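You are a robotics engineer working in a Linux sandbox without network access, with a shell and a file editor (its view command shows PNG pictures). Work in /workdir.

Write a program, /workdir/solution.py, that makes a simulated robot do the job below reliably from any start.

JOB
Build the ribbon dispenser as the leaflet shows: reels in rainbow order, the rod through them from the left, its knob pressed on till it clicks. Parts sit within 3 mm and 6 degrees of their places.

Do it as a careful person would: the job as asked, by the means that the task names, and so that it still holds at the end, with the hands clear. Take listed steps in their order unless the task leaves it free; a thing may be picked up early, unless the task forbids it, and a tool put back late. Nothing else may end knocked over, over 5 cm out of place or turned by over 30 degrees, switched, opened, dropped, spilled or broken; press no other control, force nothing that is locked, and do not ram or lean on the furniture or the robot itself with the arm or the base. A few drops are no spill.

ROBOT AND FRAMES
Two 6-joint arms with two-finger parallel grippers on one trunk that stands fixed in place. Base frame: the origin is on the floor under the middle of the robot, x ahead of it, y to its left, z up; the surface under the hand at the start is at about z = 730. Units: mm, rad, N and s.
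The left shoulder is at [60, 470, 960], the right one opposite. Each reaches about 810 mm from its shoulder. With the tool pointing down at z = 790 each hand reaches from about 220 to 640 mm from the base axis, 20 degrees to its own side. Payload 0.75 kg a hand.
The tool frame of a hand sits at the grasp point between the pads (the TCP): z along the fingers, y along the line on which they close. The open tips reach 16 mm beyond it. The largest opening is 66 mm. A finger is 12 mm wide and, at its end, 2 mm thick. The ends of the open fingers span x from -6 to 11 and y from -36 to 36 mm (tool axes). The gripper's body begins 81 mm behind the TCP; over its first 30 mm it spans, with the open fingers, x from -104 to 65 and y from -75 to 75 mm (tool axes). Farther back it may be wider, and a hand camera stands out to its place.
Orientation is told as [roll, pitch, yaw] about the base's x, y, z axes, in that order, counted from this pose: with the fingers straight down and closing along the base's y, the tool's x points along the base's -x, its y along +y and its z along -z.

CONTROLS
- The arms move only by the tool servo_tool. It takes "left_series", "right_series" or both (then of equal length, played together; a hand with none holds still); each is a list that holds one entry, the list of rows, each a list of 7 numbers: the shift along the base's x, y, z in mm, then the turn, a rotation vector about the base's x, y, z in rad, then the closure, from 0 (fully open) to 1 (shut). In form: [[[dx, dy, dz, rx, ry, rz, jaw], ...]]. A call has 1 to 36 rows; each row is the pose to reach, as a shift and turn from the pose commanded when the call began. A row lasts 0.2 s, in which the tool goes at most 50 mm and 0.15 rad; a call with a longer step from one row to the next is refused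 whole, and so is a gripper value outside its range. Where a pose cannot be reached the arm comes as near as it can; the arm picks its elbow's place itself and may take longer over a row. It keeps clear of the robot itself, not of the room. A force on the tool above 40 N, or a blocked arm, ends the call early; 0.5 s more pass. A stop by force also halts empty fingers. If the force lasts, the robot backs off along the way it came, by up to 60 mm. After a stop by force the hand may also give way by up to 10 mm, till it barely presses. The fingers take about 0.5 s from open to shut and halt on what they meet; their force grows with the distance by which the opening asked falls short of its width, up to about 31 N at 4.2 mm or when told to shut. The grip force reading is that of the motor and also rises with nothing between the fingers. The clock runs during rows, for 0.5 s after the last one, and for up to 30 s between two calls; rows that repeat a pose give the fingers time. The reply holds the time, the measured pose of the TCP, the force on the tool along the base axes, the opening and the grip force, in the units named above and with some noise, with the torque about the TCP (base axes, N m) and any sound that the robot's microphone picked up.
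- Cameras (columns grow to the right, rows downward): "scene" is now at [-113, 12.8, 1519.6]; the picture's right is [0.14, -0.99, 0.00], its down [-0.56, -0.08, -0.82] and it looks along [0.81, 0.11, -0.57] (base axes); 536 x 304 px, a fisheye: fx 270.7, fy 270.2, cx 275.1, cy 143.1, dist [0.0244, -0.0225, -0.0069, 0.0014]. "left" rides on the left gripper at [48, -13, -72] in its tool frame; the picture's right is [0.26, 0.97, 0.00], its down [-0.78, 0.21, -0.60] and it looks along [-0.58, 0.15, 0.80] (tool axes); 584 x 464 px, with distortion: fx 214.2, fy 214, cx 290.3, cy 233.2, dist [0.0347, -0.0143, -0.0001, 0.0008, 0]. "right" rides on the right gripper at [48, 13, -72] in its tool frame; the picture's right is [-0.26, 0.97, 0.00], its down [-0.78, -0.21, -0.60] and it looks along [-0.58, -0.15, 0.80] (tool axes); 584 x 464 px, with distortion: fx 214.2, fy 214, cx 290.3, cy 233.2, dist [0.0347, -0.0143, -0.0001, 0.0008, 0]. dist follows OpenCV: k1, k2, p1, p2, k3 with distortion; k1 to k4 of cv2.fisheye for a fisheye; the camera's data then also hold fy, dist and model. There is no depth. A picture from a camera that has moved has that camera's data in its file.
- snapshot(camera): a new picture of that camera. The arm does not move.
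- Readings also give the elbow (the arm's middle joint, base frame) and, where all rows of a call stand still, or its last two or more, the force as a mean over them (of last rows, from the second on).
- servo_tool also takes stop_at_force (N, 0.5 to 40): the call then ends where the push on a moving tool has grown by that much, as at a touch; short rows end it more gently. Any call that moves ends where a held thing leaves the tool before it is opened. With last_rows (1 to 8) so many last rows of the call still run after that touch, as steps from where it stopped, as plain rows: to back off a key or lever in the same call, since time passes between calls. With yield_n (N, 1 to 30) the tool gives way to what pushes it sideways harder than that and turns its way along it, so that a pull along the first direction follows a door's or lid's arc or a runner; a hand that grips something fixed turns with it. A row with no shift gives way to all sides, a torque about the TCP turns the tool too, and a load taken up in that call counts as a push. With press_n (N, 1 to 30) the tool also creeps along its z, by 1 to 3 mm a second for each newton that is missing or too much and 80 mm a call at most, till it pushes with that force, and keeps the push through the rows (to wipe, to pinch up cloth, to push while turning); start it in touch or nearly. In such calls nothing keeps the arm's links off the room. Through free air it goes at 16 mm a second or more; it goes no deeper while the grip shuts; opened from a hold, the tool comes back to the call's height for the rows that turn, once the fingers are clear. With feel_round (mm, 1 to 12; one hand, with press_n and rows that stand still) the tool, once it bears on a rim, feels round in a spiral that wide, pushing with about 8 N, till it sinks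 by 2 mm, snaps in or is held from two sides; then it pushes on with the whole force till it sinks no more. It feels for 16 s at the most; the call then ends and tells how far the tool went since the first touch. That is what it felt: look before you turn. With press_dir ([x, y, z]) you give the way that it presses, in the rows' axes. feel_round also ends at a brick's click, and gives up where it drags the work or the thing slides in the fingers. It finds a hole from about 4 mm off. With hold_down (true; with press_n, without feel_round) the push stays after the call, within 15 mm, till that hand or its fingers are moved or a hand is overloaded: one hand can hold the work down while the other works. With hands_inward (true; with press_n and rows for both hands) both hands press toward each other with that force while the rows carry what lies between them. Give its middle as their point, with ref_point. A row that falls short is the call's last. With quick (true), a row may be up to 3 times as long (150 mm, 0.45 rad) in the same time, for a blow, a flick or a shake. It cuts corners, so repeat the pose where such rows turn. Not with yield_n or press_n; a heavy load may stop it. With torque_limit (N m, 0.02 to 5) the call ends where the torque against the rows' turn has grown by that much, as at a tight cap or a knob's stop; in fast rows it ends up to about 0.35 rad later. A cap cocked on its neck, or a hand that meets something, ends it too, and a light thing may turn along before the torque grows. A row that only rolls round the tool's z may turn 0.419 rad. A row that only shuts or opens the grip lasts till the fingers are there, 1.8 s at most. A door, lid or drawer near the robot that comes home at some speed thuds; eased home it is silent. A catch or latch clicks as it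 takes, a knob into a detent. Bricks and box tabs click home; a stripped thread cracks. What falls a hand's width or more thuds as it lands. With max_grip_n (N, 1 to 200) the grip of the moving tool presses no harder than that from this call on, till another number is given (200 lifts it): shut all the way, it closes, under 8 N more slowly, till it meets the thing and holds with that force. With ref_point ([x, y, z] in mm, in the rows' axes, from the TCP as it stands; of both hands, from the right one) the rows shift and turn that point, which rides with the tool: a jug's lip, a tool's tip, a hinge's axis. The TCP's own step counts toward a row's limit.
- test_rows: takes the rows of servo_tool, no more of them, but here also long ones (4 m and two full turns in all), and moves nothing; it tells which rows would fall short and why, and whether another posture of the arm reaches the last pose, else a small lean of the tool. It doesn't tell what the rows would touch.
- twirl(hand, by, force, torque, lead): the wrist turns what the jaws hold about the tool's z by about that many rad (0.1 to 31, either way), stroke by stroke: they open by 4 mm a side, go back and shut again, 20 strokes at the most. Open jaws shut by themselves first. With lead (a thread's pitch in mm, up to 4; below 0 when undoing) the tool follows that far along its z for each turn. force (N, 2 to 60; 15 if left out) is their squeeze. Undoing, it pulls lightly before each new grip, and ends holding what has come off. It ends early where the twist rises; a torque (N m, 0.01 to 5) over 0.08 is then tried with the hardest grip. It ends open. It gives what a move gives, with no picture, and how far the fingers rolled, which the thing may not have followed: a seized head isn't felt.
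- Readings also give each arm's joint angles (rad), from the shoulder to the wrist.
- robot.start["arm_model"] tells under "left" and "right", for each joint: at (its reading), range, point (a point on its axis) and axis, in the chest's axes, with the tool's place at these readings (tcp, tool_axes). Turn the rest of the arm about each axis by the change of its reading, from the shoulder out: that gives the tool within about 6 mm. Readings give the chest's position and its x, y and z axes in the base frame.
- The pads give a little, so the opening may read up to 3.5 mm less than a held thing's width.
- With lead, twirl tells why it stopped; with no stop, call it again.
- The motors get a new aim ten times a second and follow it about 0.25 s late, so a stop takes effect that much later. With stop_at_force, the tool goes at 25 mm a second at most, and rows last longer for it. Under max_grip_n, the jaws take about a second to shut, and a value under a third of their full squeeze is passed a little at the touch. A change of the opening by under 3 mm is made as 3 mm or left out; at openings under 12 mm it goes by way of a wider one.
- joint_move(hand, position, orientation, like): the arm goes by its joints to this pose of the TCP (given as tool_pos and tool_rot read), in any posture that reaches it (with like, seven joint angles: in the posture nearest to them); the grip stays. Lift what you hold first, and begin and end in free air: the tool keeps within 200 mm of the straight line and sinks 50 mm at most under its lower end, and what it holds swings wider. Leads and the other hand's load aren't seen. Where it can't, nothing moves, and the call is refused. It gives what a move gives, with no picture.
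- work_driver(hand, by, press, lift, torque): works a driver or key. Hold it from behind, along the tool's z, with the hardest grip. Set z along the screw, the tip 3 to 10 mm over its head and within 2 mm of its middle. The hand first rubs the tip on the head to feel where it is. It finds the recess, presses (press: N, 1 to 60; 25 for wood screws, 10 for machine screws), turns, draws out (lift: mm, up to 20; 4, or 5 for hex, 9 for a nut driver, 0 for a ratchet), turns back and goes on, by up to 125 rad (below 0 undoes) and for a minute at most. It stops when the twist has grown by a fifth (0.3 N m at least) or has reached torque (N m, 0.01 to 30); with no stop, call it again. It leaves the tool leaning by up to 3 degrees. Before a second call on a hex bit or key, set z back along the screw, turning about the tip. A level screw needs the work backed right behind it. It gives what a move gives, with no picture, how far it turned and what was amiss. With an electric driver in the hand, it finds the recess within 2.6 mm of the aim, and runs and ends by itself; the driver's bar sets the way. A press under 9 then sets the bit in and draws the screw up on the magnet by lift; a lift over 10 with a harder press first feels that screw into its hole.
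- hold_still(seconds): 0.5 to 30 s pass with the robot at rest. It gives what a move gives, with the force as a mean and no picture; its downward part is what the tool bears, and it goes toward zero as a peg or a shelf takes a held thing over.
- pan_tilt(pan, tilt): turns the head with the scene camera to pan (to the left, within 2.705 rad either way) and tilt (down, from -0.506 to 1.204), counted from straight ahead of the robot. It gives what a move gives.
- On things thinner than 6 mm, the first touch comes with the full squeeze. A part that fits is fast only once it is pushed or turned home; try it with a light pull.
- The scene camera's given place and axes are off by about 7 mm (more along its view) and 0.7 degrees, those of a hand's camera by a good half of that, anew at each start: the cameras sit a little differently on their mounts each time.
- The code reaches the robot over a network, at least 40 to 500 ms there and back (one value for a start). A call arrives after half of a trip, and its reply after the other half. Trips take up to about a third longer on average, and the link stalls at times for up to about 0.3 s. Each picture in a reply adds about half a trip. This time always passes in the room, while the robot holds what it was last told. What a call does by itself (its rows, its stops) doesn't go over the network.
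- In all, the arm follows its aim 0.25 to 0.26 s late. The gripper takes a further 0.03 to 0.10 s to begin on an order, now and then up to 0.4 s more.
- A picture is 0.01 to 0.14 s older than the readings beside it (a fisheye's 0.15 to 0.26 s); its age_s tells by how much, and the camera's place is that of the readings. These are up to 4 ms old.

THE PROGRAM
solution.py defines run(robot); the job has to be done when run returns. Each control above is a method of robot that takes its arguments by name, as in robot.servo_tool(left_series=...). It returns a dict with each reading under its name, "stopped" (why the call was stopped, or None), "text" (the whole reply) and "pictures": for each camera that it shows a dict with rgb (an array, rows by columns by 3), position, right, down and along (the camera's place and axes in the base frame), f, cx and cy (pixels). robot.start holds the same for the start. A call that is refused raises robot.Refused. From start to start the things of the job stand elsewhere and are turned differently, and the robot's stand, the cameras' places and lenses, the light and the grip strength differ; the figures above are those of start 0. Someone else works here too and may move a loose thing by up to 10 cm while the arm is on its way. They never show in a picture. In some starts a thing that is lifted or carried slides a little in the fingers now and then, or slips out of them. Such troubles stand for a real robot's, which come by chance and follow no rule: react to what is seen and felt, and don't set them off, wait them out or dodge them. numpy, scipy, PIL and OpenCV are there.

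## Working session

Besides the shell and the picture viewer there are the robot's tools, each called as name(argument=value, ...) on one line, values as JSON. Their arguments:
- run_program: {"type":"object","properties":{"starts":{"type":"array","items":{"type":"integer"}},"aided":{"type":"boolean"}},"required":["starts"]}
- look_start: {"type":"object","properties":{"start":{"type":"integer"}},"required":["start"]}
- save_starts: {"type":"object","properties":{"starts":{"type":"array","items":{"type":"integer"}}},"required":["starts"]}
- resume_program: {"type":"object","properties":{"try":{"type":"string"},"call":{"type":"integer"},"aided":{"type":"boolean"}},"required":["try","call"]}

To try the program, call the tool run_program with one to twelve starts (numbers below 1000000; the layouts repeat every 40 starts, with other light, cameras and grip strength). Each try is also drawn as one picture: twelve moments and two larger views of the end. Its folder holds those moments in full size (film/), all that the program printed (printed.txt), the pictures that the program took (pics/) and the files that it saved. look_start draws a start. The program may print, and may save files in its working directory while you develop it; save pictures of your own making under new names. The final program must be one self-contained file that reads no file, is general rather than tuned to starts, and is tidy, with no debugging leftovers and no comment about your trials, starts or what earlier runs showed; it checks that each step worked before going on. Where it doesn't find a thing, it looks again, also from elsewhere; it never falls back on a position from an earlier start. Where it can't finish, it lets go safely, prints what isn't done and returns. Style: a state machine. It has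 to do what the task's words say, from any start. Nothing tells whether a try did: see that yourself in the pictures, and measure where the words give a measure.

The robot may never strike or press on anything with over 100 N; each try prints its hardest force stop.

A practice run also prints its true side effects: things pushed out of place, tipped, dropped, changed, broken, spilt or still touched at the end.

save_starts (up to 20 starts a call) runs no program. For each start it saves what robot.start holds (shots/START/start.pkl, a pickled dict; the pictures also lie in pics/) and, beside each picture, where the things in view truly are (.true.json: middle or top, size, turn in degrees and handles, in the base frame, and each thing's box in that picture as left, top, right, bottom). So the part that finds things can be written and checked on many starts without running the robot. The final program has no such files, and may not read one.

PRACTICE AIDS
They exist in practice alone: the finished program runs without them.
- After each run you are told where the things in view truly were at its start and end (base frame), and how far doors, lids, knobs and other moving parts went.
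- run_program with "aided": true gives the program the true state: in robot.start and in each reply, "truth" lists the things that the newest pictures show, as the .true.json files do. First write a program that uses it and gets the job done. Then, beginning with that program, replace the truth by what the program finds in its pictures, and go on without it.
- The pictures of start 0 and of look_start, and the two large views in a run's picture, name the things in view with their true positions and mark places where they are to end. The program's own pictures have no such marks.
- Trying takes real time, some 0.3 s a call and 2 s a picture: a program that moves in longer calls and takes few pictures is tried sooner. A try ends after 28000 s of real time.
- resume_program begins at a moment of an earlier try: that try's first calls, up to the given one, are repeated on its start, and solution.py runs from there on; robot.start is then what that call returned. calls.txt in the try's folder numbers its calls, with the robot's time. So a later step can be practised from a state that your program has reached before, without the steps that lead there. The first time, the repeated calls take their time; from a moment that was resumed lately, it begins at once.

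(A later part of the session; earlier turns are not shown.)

```bash
cd /workdir; cat src/c_vision.py src/d_search.py
```

```text
# ---------------------------------------------------------------- seeing

def cast(eye, rays, bodies):
    """First hit of unit rays on (shape, pose) bodies: its distance, body, colour and normal."""
    reach = np.full(len(rays), np.inf)
    which = np.full(len(rays), -1)
    colour = np.zeros((len(rays), 3))
    normal = np.zeros((len(rays), 3))
    for number, (shape, frame) in enumerate(bodies):
        origin, local = carry(inverse(frame), eye), rays @ frame[:3, :3]
        offsets = shape.middles - origin
        along = offsets @ local.T
        beyond = ((offsets ** 2).sum(1) - shape.radii ** 2)[:, None]
        close = (beyond < 0) | ((along > 0) & (along ** 2 > beyond))
        for i in np.flatnonzero(close.any(1)):
            planes, chosen = shape.pieces[i].planes, np.flatnonzero(close[i])
            slope = local[chosen] @ planes[:, :3].T + 1e-12
            cross = -(planes[:, :3] @ origin + planes[:, 3]) / slope
            entries = np.where(slope < 0, cross, -np.inf)
            face, entry = entries.argmax(1), entries.max(1)
            hit = (entry < np.where(slope > 0, cross, np.inf).min(1)) & (entry > 0) & (entry < reach[chosen])
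            chosen = chosen[hit]
            reach[chosen], which[chosen], colour[chosen] = entry[hit], number, shape.colours[i]
            normal[chosen] = planes[face[hit], :3] @ frame[:3, :3].T
    return reach, which, colour, normal


def tint(rgb):
    """Hue and saturation as a vector that does not depend on brightness."""
    logs = np.log(np.maximum(rgb, 0) + 8.0)
    return logs - logs.mean(-1, keepdims=True)


class View:
    """A picture with its lens. Image points are those of an ideal pinhole camera, counted from its axis."""

    def __init__(self, picture):
        self.rgb = np.asarray(picture["rgb"], np.float32)
        self.f = picture["f"]
        self.scale = np.array([picture["f"], picture["fy"]])
        self.centre = np.array([picture["cx"], picture["cy"]])
        self.dist = np.asarray(picture["dist"], float)
        self.fisheye = picture["model"] == "fisheye"
        axes = nearest_rotation(np.c_[picture["right"], picture["down"], picture["along"]])
        self.given = pose(picture["position"], axes)
        self.pose = self.covariance = self.located = self.neutral = self.light = None
        self.arm = self.angles = self.tool = None

    def pixels(self, points):
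        flat, k = points / self.f, self.dist
        x, y = flat[..., 0], flat[..., 1]
        r2 = x * x + y * y
        if self.fisheye:
            r = np.sqrt(r2) + 1e-9
            t = np.arctan(r)
            bent = flat * (t * (1 + k[0] * t ** 2 + k[1] * t ** 4 + k[2] * t ** 6 + k[3] * t ** 8) / r)[..., None]
        else:
            capped = np.minimum(r2, 3.6)
            gain = 1 + k[0] * capped + k[1] * capped ** 2 + k[4] * capped ** 3
            bent = np.stack([x * gain + 2 * k[2] * x * y + k[3] * (r2 + 2 * x * x),
                             y * gain + k[2] * (r2 + 2 * y * y) + 2 * k[3] * x * y], -1)
        return bent * self.scale + self.centre

    def project(self, points):
        """Image points and depths of points in the board frame."""
        local = (points - self.pose[:3, 3]) @ self.pose[:3, :3]
        return self.f * local[..., :2] / np.maximum(local[..., 2:], 1e-3), local[..., 2]

    def rays(self, points):
        return unit(np.c_[points, np.full(len(points), self.f)]) @ self.pose[:3, :3].T

    def shows(self, points, depth, margin=5):
        pixels = self.pixels(np.clip(points, -2000, 2000))
        inside = (pixels > margin) & (pixels < np.array(self.rgb.shape[1::-1]) - 1 - margin)
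        return inside.all(-1) & (depth > 8)

    def sample(self, points):
        pixels = self.pixels(points).astype(np.float32)
        grid = pixels.reshape(len(points), -1, 2)
        found = cv2.remap(self.rgb, grid, None, cv2.INTER_LINEAR, borderMode=cv2.BORDER_REPLICATE)
        return found.reshape(*pixels.shape[:-1], 3)

    def across(self, points, tangents):
        """Image points, image normals and depths of samples on edges."""
        spots, depth = self.project(points)
        way = unit(self.project(points + 0.05 * tangents)[0] - spots)
        return spots, np.c_[-way[:, 1], way[:, 0]], depth

    def profiles(self, spots, normals, reach, length):
        """Colours along each normal in half pixels, averaged along the edge."""
        offsets = np.arange(-reach, reach + 0.1, 0.5)
        ways = np.c_[normals[:, 1], -normals[:, 0]]
        along = np.linspace(-length, length, 2 * round(length) + 1)
        points = (spots[:, None, None] + offsets[:, None, None] * normals[:, None, None]
                  + along[:, None] * ways[:, None, None])
        return offsets, self.sample(points).mean(2)

    def pull(self, points, normals):
        """How far each image point moves along its normal per mm that its point moves."""
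        spots, depth = self.project(points)
        local = np.c_[self.f * normals, -(spots * normals).sum(1)] / np.maximum(depth, 1)[:, None]
        return local @ self.pose[:3, :3].T


def peaks(offsets, response, floor):
    """Local maxima of each row: their places to a fraction of a pixel, and their heights."""
    a, b, c = response[:, :-2], response[:, 1:-1], response[:, 2:]
    found = (b > a) & (b >= c) & (b > floor)
    places = offsets[1:-1] + 0.25 * (a - c) / np.minimum(a - 2 * b + c, -1e-9) * found
    return places, b * found


class Traces:
    """Samples on the model's lines in one view, each with the lines in the picture that it may match."""

    def __init__(self, points, spots, normals, places, merits, trust=0.0):
        order = np.argsort(-merits * np.exp(-(places / max(np.abs(places).max(initial=1), 1)) ** 2), axis=1)[:, :4]
        self.points, self.normals, self.trust = points, normals, trust
        self.places = np.take_along_axis(places, order, 1) + (spots * normals).sum(1)[:, None]
        self.merits = np.take_along_axis(merits, order, 1)

    def match(self, view, points, width):
        """Each sample's way to its best line in pixels, and the weight of that match."""
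        gaps = self.places - (view.project(points)[0] * self.normals).sum(1)[:, None]
        weights = self.merits / (1 + (gaps / width) ** 2) ** 2
        best = weights.argmax(1)[:, None]
        return np.take_along_axis(gaps, best, 1)[:, 0], np.take_along_axis(weights, best, 1)[:, 0]


def no_traces():
    return Traces(np.empty((0, 3)), np.empty((0, 2)), np.empty((0, 2)), np.empty((0, 4)), np.empty((0, 4)))


def thinned(spots, normals, cell):
    """Indices of one sample per image cell and direction."""
    heading = np.round(np.arctan2(normals[:, 1], normals[:, 0]) * 4 / np.pi) % 4
    keys = np.c_[np.floor(spots / cell), heading] @ [8192, 4, 1]
    return np.unique(keys, return_index=True)[1]


def edge_traces(view, traced, bodies, reach, cell=3.0):
    """Traces of the visible edges of the bodies with the given indices."""
    eye, rows = view.pose[:3, 3], []
    for number in traced:
        shape, frame = bodies[number]
        edges = shape.edges
        sight = unit(carry(inverse(frame), eye) - edges[:, :3])
        first, second = (sight * edges[:, 6:9]).sum(1), (sight * edges[:, 9:]).sum(1)
        sharp = (edges[:, 6:9] * edges[:, 9:]).sum(1) < 0.87
        keep = ((first * second < 0) | (sharp & (first > 0))) & (np.abs((sight * edges[:, 3:6]).sum(1)) < 0.96)
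        rows.append(np.c_[carry(frame, edges[keep, :3]), edges[keep, 3:6] @ frame[:3, :3].T])
    rows = np.vstack(rows)
    spots, normals, depth = view.across(rows[:, :3], rows[:, 3:])
    keep = view.shows(spots, depth)
    points, spots, normals = rows[keep, :3], spots[keep], normals[keep]
    distance = np.linalg.norm(points - eye, axis=1)
    keep = cast(eye, view.rays(spots), bodies)[0] > distance - 1.5
    keep = np.flatnonzero(keep)[thinned(spots[keep], normals[keep], cell)]
    if len(keep) == 0:
        return no_traces()
    points, spots, normals, distance = points[keep], spots[keep], normals[keep], distance[keep]

    steps = np.array([-3.2, -1.0, 1.0, 3.2])
    beside = (spots[:, None] + steps[:, None] * normals[:, None]).reshape(-1, 2)
    far, _, colour, facing = (a.reshape(len(spots), 4, -1) for a in cast(eye, view.rays(beside), bodies))
    finger = (colour == COLOURS["black"]).all(2) & (far[..., 0] < distance[:, None] + 3)
    unknown = np.isinf(far[:, 1:3, 0]).any(1)
    shade = colour * (0.75 + 0.25 * facing[..., 2:])
    hue = np.where(unknown[:, None], 0, tint(colour[:, 2]) - tint(colour[:, 1]))
    light = np.where(unknown, 0, np.log((shade[:, 2].sum(1) + 1) / (shade[:, 1].sum(1) + 1)))
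    distinct = (colour[:, 1] != colour[:, 2]).any(1)
    crease = (facing[:, 1] * facing[:, 2]).sum(1) < 0.6
    crowded = (colour[:, 0] != colour[:, 1]).any(1) | (colour[:, 2] != colour[:, 3]).any(1)
    trust = np.where(distinct, 1.0, 0.4 * crease) * np.where(crowded, 0.35, 1.0) * ~finger.any(1)
    keep = trust > 0
    if not keep.any():
        return no_traces()
    points, spots, normals, hue, light, trust = (a[keep] for a in (points, spots, normals, hue, light, trust))

    offsets, colours = view.profiles(spots, normals, reach + 3, 1.5)
    slope = 2 * gaussian_filter1d(colours, 1.6, axis=1, order=1, mode="nearest")
    relative = (slope / (colours + 8))[:, 1:-1]
    places, heights = peaks(offsets, np.linalg.norm(slope, axis=2), 1.5)
    strength = np.linalg.norm(relative, axis=2)
    merits = (heights > 0) * (np.abs(places) <= reach) * strength ** 2 / (strength ** 2 + 0.07 ** 2)
    hue_size = np.linalg.norm(hue, axis=1)[:, None]
    hue_seen = (relative * unit(hue)[:, None]).sum(2) / (hue_size * 0.06 + 1e-9)
    merits *= np.where(hue_size > 0.2, np.clip(hue_seen, 0.05, 1), 1)
    merits *= np.where((np.abs(light) > 0.55)[:, None] & (relative.sum(2) * light[:, None] < 0), 0.25, 1)
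    return Traces(points, spots, normals, places, merits * trust[:, None], trust.sum())


def grid_samples():
    xs, ys = (np.arange(low + GRID_PITCH, high - 1, GRID_PITCH) for low, high in (MAT[:2], MAT[2:]))
    parts = (0.28 * GRID_PITCH, 0.5 * GRID_PITCH, 0.72 * GRID_PITCH)
    along_y = [(x, y + d, 0, *Y) for x in xs for y in ys[:-1] for d in parts]
    return np.array(along_y + [(x + d, y, 0, *X) for x in xs[:-1] for y in ys for d in parts])


GRID = grid_samples()


def grid_traces(view, bodies, reach):
    """Traces of the thin lines on the mat."""
    points, tangents = GRID[:, :3], GRID[:, 3:]
    spots, normals, depth = view.across(points, tangents)
    pitch = np.abs((view.pull(points, normals) * np.cross(tangents, Z)).sum(1)) * GRID_PITCH
    keep = np.flatnonzero(view.shows(spots, depth, 8) & (pitch > 9))
    keep = keep[thinned(spots[keep], normals[keep], 6)]
    beside = (spots[keep, None] + np.array([-4, 4])[:, None] * normals[keep, None]).reshape(-1, 2)
    colour = cast(view.pose[:3, 3], view.rays(beside), bodies)[2].reshape(-1, 2, 3)
    keep = keep[(colour == COLOURS["mat"]).all((1, 2))]
    if len(keep) == 0:
        return no_traces()
    offsets, colours = view.profiles(spots[keep], normals[keep], reach + 5, 3.5)
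    grey = np.log(colours.mean(2) + 8)
    places, heights = peaks(offsets, -4 * gaussian_filter1d(grey, 2.6, axis=1, order=2, mode="nearest"), 0.002)
    smooth = gaussian_filter1d(grey, 1.5, axis=1, mode="nearest")
    even = np.abs(np.roll(smooth, 7, 1) - np.roll(smooth, -7, 1))[:, 1:-1] < 0.1
    within = np.abs(places) <= np.minimum(reach, pitch[keep, None] / 2)
    merits = even * within * heights ** 2 / (heights ** 2 + 0.008 ** 2)
    return Traces(points[keep], spots[keep], normals[keep], places, merits)


def solve(frame, prior, covariance, terms, reach, rounds=4):
    """Robust least squares for one pose; terms(frame, width) gives the rows, gaps and weights of the matches."""
    stiffness = np.linalg.inv(covariance)
    for width in np.geomspace(max(0.45 * reach, 0.7), max(0.2 * reach, 0.7), rounds):
        rows, gaps, weights = terms(frame, width)
        weights = weights / (1.3 * width) ** 2
        information = rows.T @ (rows * weights[:, None]) + stiffness
        change = np.linalg.solve(information, rows.T @ (gaps * weights) + stiffness @ difference(prior, frame))
        frame = nudged(frame, change)
    return frame, np.linalg.inv(information)


def fit_camera(view, bodies, fixed, prior, covariance, reaches, start=None):
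    """Sets the view's pose from the mat's lines and the fixed bodies.

    Returns the score of the matches, and the shares of the edges and of the mat's lines that match."""
    view.pose = prior if start is None else start
    for reach in reaches:
        sets = [edge_traces(view, fixed, bodies, reach, 3.0 if reach < 5 else 6.0)]
        if reach < 10:
            sets.append(grid_traces(view, bodies, reach))

        def terms(frame, width):
            view.pose = frame
            parts = []
            for traces in sets:
                pull = -view.pull(traces.points, traces.normals)
                rows = np.c_[pull, np.cross(traces.points - frame[:3, 3], pull)]
                parts.append((rows, *traces.match(view, traces.points, width)))
            return [np.concatenate(column) for column in zip(*parts)]

        view.pose, view.covariance = solve(view.pose, prior, covariance, terms, reach)
    matched = [traces.match(view, traces.points, 1.0)[1].sum() for traces in sets]
    return sum(matched), matched[0] / (sets[0].trust + 5), matched[1] / (len(sets[1].points) + 20)


def fit_body(shape, sights, prior, covariance, reaches, start=None):
    """Pose of a shape from (view, other bodies, carrier pose) sights, in the frame of its carrier.

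    Returns the pose, its covariance, and the score and share of matches."""
    frame = prior if start is None else start
    for reach in reaches:
        sets = []
        for view, bodies, carrier in sights:
            traces = edge_traces(view, [0], [(shape, carrier @ frame)] + bodies, reach, 2.0)
            sets.append((view, carrier, traces, carry(inverse(carrier @ frame), traces.points)))

        def terms(frame, width):
            parts = []
            for view, carrier, traces, local in sets:
                points = carry(carrier @ frame, local)
                pull = view.pull(points, traces.normals) @ carrier[:3, :3]
                rows = np.c_[pull, np.cross(local @ frame[:3, :3].T, pull)]
                parts.append((rows, *traces.match(view, points, width)))
            return [np.concatenate(column) for column in zip(*parts)]

        frame, result = solve(frame, prior, covariance, terms, reach)
    score = terms(frame, 1.0)[2].sum()
    return frame, result, score, score / (sum(traces.trust for _, _, traces, _ in sets) + 3)


# ---------------------------------------------------------------- searching

GOOD_SHARE = 0.33
GOOD_COLOUR = 0.45


def softened(view, sigma):
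    """A copy of the view with a blurred picture."""
    result = copy.copy(view)
    result.rgb = cv2.GaussianBlur(view.rgb, (0, 0), sigma)
    return result


def correlation(a, b, valid):
    count = valid.sum(-1, keepdims=True) + 1e-9
    a, b = ((v - (v * valid).sum(-1, keepdims=True) / count) * valid for v in (a, b))
    return (a * b).sum(-1) / np.sqrt((a * a).sum(-1) * (b * b).sum(-1) + 1e-9)


def match_board(view, camera, bodies, shifts, yaws, grain):
    """Slides the kit's pattern of colour and light over the picture; gives the best camera pose and its match."""
    eye = camera[:3, 3]
    ground = np.array(list(itertools.product(np.arange(MAT[0] - 30, MAT[1] + 31, grain),
                                             np.arange(MAT[2] - 30, MAT[3] + 31, grain), [-6.0])))
    rays = unit(ground - eye)
    distance, which, colour, _ = cast(eye, rays, bodies)
    points = np.where(which[:, None] < 0, ground, eye + rays * np.nan_to_num(distance, posinf=0)[:, None])
    mat, table = (colour == COLOURS["mat"]).all(1), which < 0
    chroma = np.minimum(np.linalg.norm(tint(colour), axis=1), 0.8) * ~table
    soft = softened(view, 0.4 * grain * view.f / np.linalg.norm(eye))
    results = []
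    for yaw, group in itertools.product(yaws, np.array_split(shifts, len(shifts) // 200 + 1)):
        soft.pose = turned_about(camera, eye, yaw * Z)
        spots, depth = soft.project(points - group[:, None])
        seen = soft.sample(spots)
        valid = soft.shows(spots, depth) & (seen.max(2) > 45)
        hues, ground_seen = tint(seen), (valid & mat)[..., None]
        hues -= (hues * ground_seen).sum(1, keepdims=True) / (ground_seen.sum(1, keepdims=True) + 1e-9)
        scores = (0.75 * correlation(np.minimum(np.linalg.norm(hues, axis=2), 0.6), chroma, valid & ~table)
                  + 0.25 * correlation(np.log(seen.mean(2) + 8), table, valid & (mat | table)))
        scores *= np.minimum(valid.mean(1) / 0.4, 1)
        results.append((scores.max(), shifted(soft.pose, group[scores.argmax()])))
    return max(results, key=lambda result: result[0])[::-1]


def lattice(half_x, half_y, step):
    return np.array(list(itertools.product(np.arange(-half_x, half_x + 0.1, step),
                                           np.arange(-half_y, half_y + 0.1, step), [0.0])))


def find_board(view, bodies):
    """The board's rough pose in the robot's frame from a head picture, and how well it matches."""
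    camera = shifted(view.given, -np.array([450, 0, TABLE_HEIGHT + 6]))
    camera, _ = match_board(view, camera, bodies, lattice(180, 288, 18), [0], 16)
    camera, match = match_board(view, camera, bodies, lattice(18, 18, 6), np.radians([-8, -4, 0, 4, 8]), 10)
    return view.given @ inverse(camera), match


def image_doubt(view, camera, covariance):
    """How many pixels the kit may lie from where it is expected."""
    shift, angle = np.sqrt(np.trace(covariance[:3, :3])), np.sqrt(np.trace(covariance[3:, 3:]))
    return view.f * (shift / max(camera[2, 3], 80) + angle)


def track(view, bodies, prior, covariance):
    """Fits the view's pose from a close prior; tells whether it fits."""
    _, edges, lines = fit_camera(view, bodies, [0, 1], prior, 3 * covariance + spread(0.8, 0.25), (6, 3, 2))
    change = difference(view.pose, prior)
    surprise = change @ np.linalg.solve(covariance + 6 * view.covariance + spread(1.0, 0.3), change)
    return max(edges, lines) > 0.8 * GOOD_SHARE and surprise < 40


def locate(view, bodies, prior, covariance):
    """Searches for the view's pose round a wide prior; tells whether it is found."""
    centre = prior
    if image_doubt(view, prior, covariance) > 15:
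        centre = match_board(view, prior, bodies, lattice(48, 48, 8), np.radians([-6, -3, 0, 3, 6]), 12)[0]
        centre = match_board(view, centre, bodies, lattice(6, 6, 3), np.radians([-1.5, 0, 1.5]), 7)[0]
    draws, best = np.random.default_rng(0), (0, 0, prior, covariance)
    for attempt in range(14):
        change = draws.normal(size=6) * [3, 3, 3, 0.025, 0.025, 0.02] * (attempt > 0)
        change[:3] -= np.cross(change[3:], -centre[2, 3] * Z)
        score, share, _ = fit_camera(view, bodies, [0, 1], prior, 3 * covariance + spread(2, 0.8), (16, 11, 7, 4, 2),
                                     nudged(centre, change))
        again = np.abs(difference(view.pose, best[2])[:3]).max() < 1
        best = max(best, (score, share, view.pose, view.covariance), key=lambda result: result[0])
        if again and best[1] > GOOD_SHARE:
            break
    _, share, view.pose, view.covariance = best
    return share > GOOD_SHARE


def balance(view, bodies):
    """Notes the mat's tint and light in a located view; colours are judged against them."""
    spots, depth = view.project(GRID[::3, :3] + [6, 6, 0])
    spots = spots[view.shows(spots, depth)]
    mat = (cast(view.pose[:3, 3], view.rays(spots), bodies)[2] == COLOURS["mat"]).all(1)
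    seen = view.sample(spots[mat]) if mat.sum() > 10 else np.full((1, 3), 100.0)
    view.neutral, view.light = np.median(tint(seen), 0), np.median(seen.mean(1))


def resembles(view, seen, colours):
    """Which of the seen colours may be those of the model."""
    hues, wanted = tint(seen) - view.neutral, tint(np.asarray(colours, float))
    size, light = np.linalg.norm(wanted, axis=-1), seen.mean(1) / view.light
    coloured = ((hues * unit(wanted)).sum(1) > 0.35 * size) & ((unit(hues) * unit(wanted)).sum(1) > 0.88) & (light > 0.25)
    return np.where(size > 0.15, coloured, (light > 1.3) & (np.linalg.norm(hues, axis=1) < 0.25))


def face_colours(view, shape, frame, bodies):
    """The seen and the modelled colours on the visible faces of a shape."""
    spots, depth = view.project(carry(frame, shape.corners))
    low, high = np.clip(spots.min(0), -450, 450), np.clip(spots.max(0), -450, 450)
    spots = np.array(list(itertools.product(*np.linspace(low, high, 36).T)))
    spots = spots[view.shows(spots, np.full(len(spots), depth.max()))]
    _, which, colours, normals = cast(view.pose[:3, 3], view.rays(spots), [(shape, frame)] + bodies)
    shaded_white = (colours == COLOURS["white"]).all(1) & (normals[:, 2] < 0.5)
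    keep = (which == 0) & (colours.max(1, initial=0) > 125) & ~shaded_white
    return (view.sample(spots[keep]) if keep.any() else np.empty((0, 3))), colours[keep]


def evidence_map(view, bodies, colour, height, step):
    """A plan of the table at a height: +1 where an unknown thing has the colour, -1 where it has not, 0 if hidden."""
    xs, ys = np.arange(MAT[0] - 25, MAT[1] + 90, step), np.arange(MAT[2] - 50, MAT[3] + 40, step)
    points = np.stack([*np.meshgrid(xs, ys, indexing="ij"), np.full((len(xs), len(ys)), height)], -1)
    spots, depth = view.project(points)
    valid = view.shows(spots, depth) & (depth < 420)
    _, which, expected, _ = cast(view.pose[:3, 3], view.rays(spots[valid]), bodies)
    bare = (expected == COLOURS["mat"]).all(1) | ((which < 0) & (colour != "white"))
    alike = resembles(view, softened(view, 0.7).sample(spots)[valid], COLOURS[colour])
    evidence = np.zeros(valid.shape, np.float32)
    evidence[valid] = bare * np.where(alike, 1.0, -1.0)
    return evidence, points[0, 0]


def sightings(view, bodies, shape, colour, rests, step=2.5):
    """Likely poses of a thing lying somewhere in view, best first, each with the share of its outline that is filled."""
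    eye, results = view.pose[:3, 3], []
    height = 8.0
    evidence, corner = evidence_map(view, bodies, colour, height, step)
    blobs = cv2.morphologyEx((evidence > 0).astype(np.uint8), cv2.MORPH_OPEN, np.ones((3, 3), np.uint8))
    _, _, stats, centres = cv2.connectedComponentsWithStats(blobs)
    evidence = cv2.copyMakeBorder(evidence, 100, 100, 100, 100, cv2.BORDER_CONSTANT)
    for blob in np.argsort(-stats[1:, cv2.CC_STAT_AREA])[:3] + 1:
        row, column = np.round(centres[blob, ::-1]).astype(int)
        spot = corner + step * np.array([row, column, 0])
        window = evidence[row + 20:row + 181, column + 20:column + 181]
        for rest, yaw in itertools.product(rests, np.radians(np.arange(0, 360, 7.5))):
            frame = pose(rotation=turn(yaw * Z)) @ rest
            middle = carry(frame, shape.corners).mean(0)
            frame = shifted(frame, (eye + (spot - eye) * (eye[2] - middle[2]) / (eye[2] - height) - middle) * [1, 1, 0])
            stencil = np.zeros((121, 121), np.uint8)
            for piece in shape.pieces:
                rays = carry(frame, piece.corners) - eye
                flat = (eye + rays * (height - eye[2]) / rays[:, 2:] - spot)[:, 1::-1] / step + 60
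                cv2.fillConvexPoly(stencil, cv2.convexHull(np.round(8 * flat).astype(np.int32)), 1, shift=3)
            rim = cv2.dilate(stencil, np.ones((7, 7), np.uint8)) - stencil
            scores = (cv2.matchTemplate(window, stencil.astype(np.float32), cv2.TM_CCORR)
                      - cv2.matchTemplate(np.maximum(window, 0), rim.astype(np.float32), cv2.TM_CCORR))
            _, score, _, (x, y) = cv2.minMaxLoc(scores)
            results.append((score, score / stencil.sum(), shifted(frame, step * np.array([y - 20, x - 20, 0]))))
    return [result[1:] for result in sorted(results, key=lambda result: -result[0])]
```

```bash
cd /workdir/dev; cat harness.py; cat k10.py; cat ed.py; cat tr.sh; cat sm.py; cat lg.py; cat ov.py; ls; ls ../runs | tail -20
```

```text
"""dev wrapper: logs calls, traces fits, checkpoints"""
import sys, os, pickle, time, shutil, traceback, glob, copy
import numpy as np
import prog as P
np.set_printoptions(precision=1,suppress=True,linewidth=200)
D=np.array([1,1,1,57.3,57.3,57.3])
class Link:
    def __init__(s,robot,n=0): s.r=robot; s.start=robot.start; s.Refused=robot.Refused; s.n=n; s.log=[]; s.t=0
    def __getattr__(s,name):
        if name.startswith('__'): raise AttributeError
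        def f(**k):
            r=getattr(s.r,name)(**k); s.n+=1; s.t=r.get('t',s.t)
            s.log.append((s.n,name,k,{a:b for a,b in r.items() if a!='pictures'}))
            if r.get('stopped'): say('STOPPED',r['stopped'])
            snd=[l for l in r['text'].split('\n') if 'sound' in l or 'heard' in l or 'click' in l or 'thud' in l]
            if snd: say('SOUND',snd)
            return r
        return f
    def __reduce__(s): return (int,())
L=None; TR=open('trace.txt','w'); FITS=[]
def say(*a): print('%3d %4.0f'%(L.n,L.t),*a,file=TR,flush=True)
P.say=say
def wrap(cls,name,after):
    f=getattr(cls,name)
    def g(*a,**k):
        r=f(*a,**k); after(r,*a,**k); return r
    setattr(cls,name,g)
def small(v):
    v=copy.copy(v); v.rgb=v.rgb.astype(np.uint8); v.arm=v.arm and v.arm.name; return v
def names(bodies):
    N={id(getattr(P,n)):n for n in('BOARD','BASE','CHEEK','ROD','KNOB','RAIL')}; N.update({id(s):'REELS["%s"]'%c for c,s in P.REELS.items()}); N.update({id(s):'FINGERS[%d]'%c for c,s in P.FINGERS.items()})
    return [(N.get(id(s)),f.copy()) for s,f in bodies]
def install():
    fc=P.fit_camera; last=[None]
    def fit_camera(*a,**k): last[0]=fc(*a,**k); return last[0]
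    P.fit_camera=fit_camera
    def logged(name):
        loc=getattr(P,name)
        def locate(view,bodies,prior,cov):
            t=time.time(); ok=loc(view,bodies,prior,cov); view.n=L.n
            say('  cam' if ok and name=='track' else '  CAM '+name+(' ok' if ok else ' FAILED'),'%.2f %.2f'%last[0][1:],P.difference(view.pose,prior)*D,'%.1fs'%(time.time()-t))
            os.makedirs('views',exist_ok=True); pickle.dump((small(view),names(bodies),prior,cov),open('views/%03d.pkl'%L.n,'wb')); return ok
        setattr(P,name,locate)
    logged('track'); logged('locate')
    wrap(P.Aim,'go',lambda r,a,*f: say('    aim short %.1f beside %.1f'%r,'trim',a.trim*D))
    fb=P.fit_body
    def fit_body(shape,sights,prior,cov,reaches,start=None):
        r=fb(shape,sights,prior,cov,reaches,start); nm=names([(shape,prior)])[0][0]
        say('    fit',nm,'%.0f %.2f'%r[2:],P.difference(r[0],prior)*D,'sd',np.sqrt(np.diag(r[1]))*D)
        FITS.append((L.n,nm,[(getattr(v,'n',0),names(b),c) for v,b,c in sights],prior,cov,reaches,r)); return r
    P.fit_body=fit_body
    wrap(P.Bench,'coloured',lambda r,*a: say('      colour %.2f'%r))
    wrap(P.Arm,'follow',lambda r,a,path,*x,**k: say('  move',a.name[0],len(path),'at',a.tool()[:3,3],'err',P.difference(a.tool(),a.tool(path[-1]))*D,'F',np.array(L.log[-1][3][a.name+'_force']).round().astype(int)))
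    wrap(P.Arm,'press',lambda r,a,pt,*st: say('  press',a.name[0],'err',P.difference(a.tool()@(a.held.grip if a.held else np.eye(4)),st[-1][0]@(a.held.grip if a.held else np.eye(4)))*D,'want',st[-1][1],'F',np.array(L.log[-1][3][a.name+'_force']).round().astype(int)))
    def stiff(r,a,*x,**k):
        r=L.log[-1][3]
        if not a.in_step: return
        T=a.commanded_pose(a.angles); J=np.array([P.difference(a.commanded_pose(a.angles+1e-5*e),T)/1e-5 for e in np.eye(6)]).T; J[:3]/=1000
        open('stiff.txt','a').write(' '.join(map(str,np.r_[(a.command-a.angles-a.friction.lead(a.linkage.forward(a.angles)[1],np.zeros(6)))*1000,J.T@np.r_[r[a.name+'_force'],r[a.name+'_ft_torque']]]))+'\n')
    wrap(P.Arm,'press',stiff); wrap(P.Arm,'follow',stiff)
    wrap(P.Arm,'set_opening',lambda r,a,o: say('  jaw',a.name[0],o,a.width))
    pc=P.plan_carry
    def plan_carry(*a,**k):
        t=time.time(); p=pc(*a,**k)
        if p.arm: say('plan',p.arm.name,'%.1f'%p.cost,'take',np.round((p.start@p.grasp.pose)[:3,2]*10),'cam',np.round((p.start@p.grasp.pose)[:3,0]*10),'leave',np.round((p.end@p.grasp.pose)[:3,2]*10),'cam',np.round((p.end@p.grasp.pose)[:3,0]*10),p.end[:3,3],'tcp',p.grasp.pose[:3,3],'%.1fs'%(time.time()-t))
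        return p
    P.plan_carry=plan_carry
    st=P.Job.step
    def step(job,state):
        say('STATE',state.__name__,getattr(job.part,'name',''))
        os.makedirs('ck',exist_ok=True); pickle.dump((job,state.__name__,L.n),open('ck/%03d_%s.pkl'%(L.n,state.__name__),'wb'))
        return st(job,state)
    P.Job.step=step
    def pr(*a): say('PRINT',*a); print(*a)
    P.print=pr
    P.Shape.__reduce__=lambda s:(shape_named,(names([(s,np.eye(4))])[0][0],))
    P.Kind.__reduce__=lambda s:(shape_named,([n for n in dir(P) if getattr(P,n) is s][0],))
def shape_named(n): return eval(n,vars(P))
class U(pickle.Unpickler):
    def find_class(s,m,n):
        try: return super().find_class(m,n)
        except AttributeError: return dict
def run(robot,resume=None,hook=None):
    global L
    L=Link(robot); install(); shutil.copy(P.__file__,'prog.py.txt'); t=time.time()
    try:
        if resume:
            job,state,L.n=U(open(glob.glob('/workdir/runs/'+resume)[0],'rb')).load()
            new=job.leaflet()
            for a,b in zip(job.tasks,new):
                b.done=a.done
                if job.task is a: job.task=b
            job.tasks=new
            if not hasattr(job,'inspected'): job.inspected=True
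            job.robot=job.bench.robot=L
            for a in job.bench.arms: a.robot=L
            state=getattr(job,state)
        else: job=P.Job(L); state=None
        if hook: state=hook(job,state) or state
        P.MOST_SETBACKS=int(getattr(job,'most',P.MOST_SETBACKS))
        job.run(state)
    finally:
        say('END real %.0f s'%(time.time()-t)); pickle.dump(L.log,open('log.pkl','wb')); pickle.dump(FITS,open('fits.pkl','wb'))
def hook(job,state):
    import numpy as np
    def exp():
        b=job.bench; homes={a:a.tool() for a in b.arms}
        def rep(tag):
            r=harness.L.log[-1][3]
            P.say(tag,*[x for a in b.arms for x in(a.name[0],difference(a.tool(),homes[a])[:3],np.array(r[a.name+'_force']))],[l for l in r['text'].split('\n') if not l.startswith(('left_','right_','chest','head','t:','right joints','left joints'))])
        def go(force,rows=4,**k):
            try: drive({a:a.pressing(a.tool()[:3,3],[(homes[a],force*np.array([0,-a.side,-0.08]),rows)]) for a in b.arms},**k)
            except (Interrupted,job.robot.Refused) as e: P.say('EXC',e)
            rep(f'F{force} {k}')
        go(6); go(12)
        go(14,hands_inward=True,press_n=11)
        job.robot.hold_still(seconds=0.5); rep('hold')
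        go(16,hands_inward=True,press_n=13)
        go(19,hands_inward=True,press_n=15)
        go(22,hands_inward=True,press_n=18)
        go(25,hands_inward=True,press_n=21)
        job.robot.hold_still(seconds=0.5); rep('hold')
        return None
    P.Job.exp=lambda s: exp()
    return job.exp
def sub(p,a,b):
    p='/workdir/src/'+p.replace('.py','')+'.py' if '/' not in p else p
    s=open(p).read(); assert s.count(a)==1,(p,s.count(a),a); open(p,'w').write(s.replace(a,b))
def span(p,a,b,new):
    p='/workdir/src/'+p.replace('.py','')+'.py' if '/' not in p else p
    s=open(p).read(); i=s.index(a); j=s.index(b,i+1) if b else len(s); open(p,'w').write(s[:i]+new+s[j:])
#!/bin/bash
# tr.sh [run prefix] [from] [to] : print a trace
d=$(ls -d /workdir/runs/${1}* | tail -1); awk -v a=${2:-0} -v b=${3:-99999} '$1>=a && $1<=b' $d/trace.txt | sed 's/  */ /g; s/\[ /[/g; s/\. / /g; s/\.\]/]/g'
# sm.py runprefix : short summary of each try
import sys,glob,re
for d in sorted(glob.glob('/workdir/runs/'+sys.argv[1]+'*')):
    T=open(d+'/trace.txt').read().split('\n'); out=[]; st=None; n=0; aims=0; force=None
    for l in T:
        w=l.split()
        if len(w)<3: continue
        if w[2]=='STATE':
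            if st in('push_rod','set_knob','fit_rail'): out.append(f'{st}:{aims}')
            if st=='press_knob': out.append(f'F{force}')
            st=w[3]; aims=0
            if st in('set_down','recover','find','withdraw','turn_head'): out.append(f'[{w[0]} {st} {" ".join(w[4:])}]')
        elif w[2]=='aim': aims+=1
        elif w[2]=='force': force=w[3]
        elif w[2] in('PRINT','STOPPED'): out.append(f'<{w[0]} '+' '.join(w[3:])[:70]+'>')
        elif w[2]=='SOUND': out.append(f'({w[0]} '+' '.join(w[3:])[:40]+')')
        elif w[2]=='CAM' and 'FAILED' in l and 'locate' in l: out.append(f'!{w[0]}')
        elif w[2]=='END': out.append(f'real {w[4]}')
    print(d.split('/')[-1],*out)
import sys,glob,pickle,numpy as np
L=pickle.load(open(glob.glob('/workdir/runs/'+sys.argv[1]+'/log.pkl')[0],'rb'))
for n,name,k,r in L:
    if int(sys.argv[2])<=n<=int(sys.argv[3]) and 'left_force' in r: print(n,name[:5],*[f"{h[0]} {r[h+'_tool_pos']} F{r[h+'_force']} w{r[h+'_gripper_width']}" for h in('left','right')],r['stopped'] or '')
# ov.py run out scale cols half  n[:x,y,z] ...   crops of logged views with the last fit of each drawn
from lib import *
sys.path.insert(0,'/workdir/dev'); import prog
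run=sorted(glob.glob(f'/workdir/runs/{sys.argv[1]}*'))[-1]; s=float(sys.argv[3]); cols=int(sys.argv[4]); half=int(sys.argv[5]); ims=[]
F=pickle.load(open(run+'/fits.pkl','rb'))
def B(b): return [(eval(n),f) for n,f in b]
for a in sys.argv[6:]:
    raw=a.endswith('r'); a=a.rstrip('r'); n=int(a.split(':')[0]); v,b,prior,cov=pickle.load(open(f'{run}/views/{n:03d}.pkl','rb')); v.rgb=v.rgb.astype(np.float32)
    fs=[f for f in F if any(x[0]==n for x in f[2])]; sets=[]; c=None
    if fs:
        f=fs[-1]; _,bb,car=[x for x in f[2] if x[0]==n][0]; fr=car@f[6][0]; c=fr[:3,3]; b=[(f[1],fr)]+bb
        sets=[edge_traces(v,[0],B(b),2,2.0),edge_traces(v,[1,2],B(b),2,3.0)]
    else: sets=[edge_traces(v,[0,1],B(b),2),grid_traces(v,B(b),2)]
    if ':' in a: c=[float(x) for x in a.split(':')[1].split(',')]
    im=overlay(v,[] if raw else sets,around(v,c,half) if half and c is not None else None,s,.75); cv2.putText(im,str(n),(3,14),0,.5,(0,255,255)); ims.append(im)
show(sys.argv[2],tile(ims,cols))
__pycache__
arm.pkl
base0.py
crop.py
e1.py
ed.py
em.py
ex2.py
ex3.py
ex4.py
fing.pkl
fing.py
fr.py
harness.py
k1.py
k10.py
k2.py
k3.py
k4.py
k5.py
k6.py
k7.py
k8.py
k9.py
kin0.py
lg.py
lib.py
loc0.py
loc5.pkl
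loc5b.pkl
mk.sh
mont.py
ov.py
prog.py
refine.py
sm.py
so.py
so2.py
sweep.py
t1.py
t10.py
t11.py
t12.py
t13.py
t14.py
t15.py
t16.py
t17.py
t18.py
t19.py
t2.py
t20.py
t21.py
t22.py
t23.py
t24.py
t3.py
t4.py
t5.py
t6.py
t7.py
t8.py
t9.py
tr.sh
trace.txt
u.py
024_start0
025_start0
026_start0
027_start0
028_start2
028_start3
028_start9
029_start1
029_start10
029_start11
029_start13
029_start15
029_start18
029_start23
029_start27
029_start39
029_start4
029_start5
029_start6
030_start10
```

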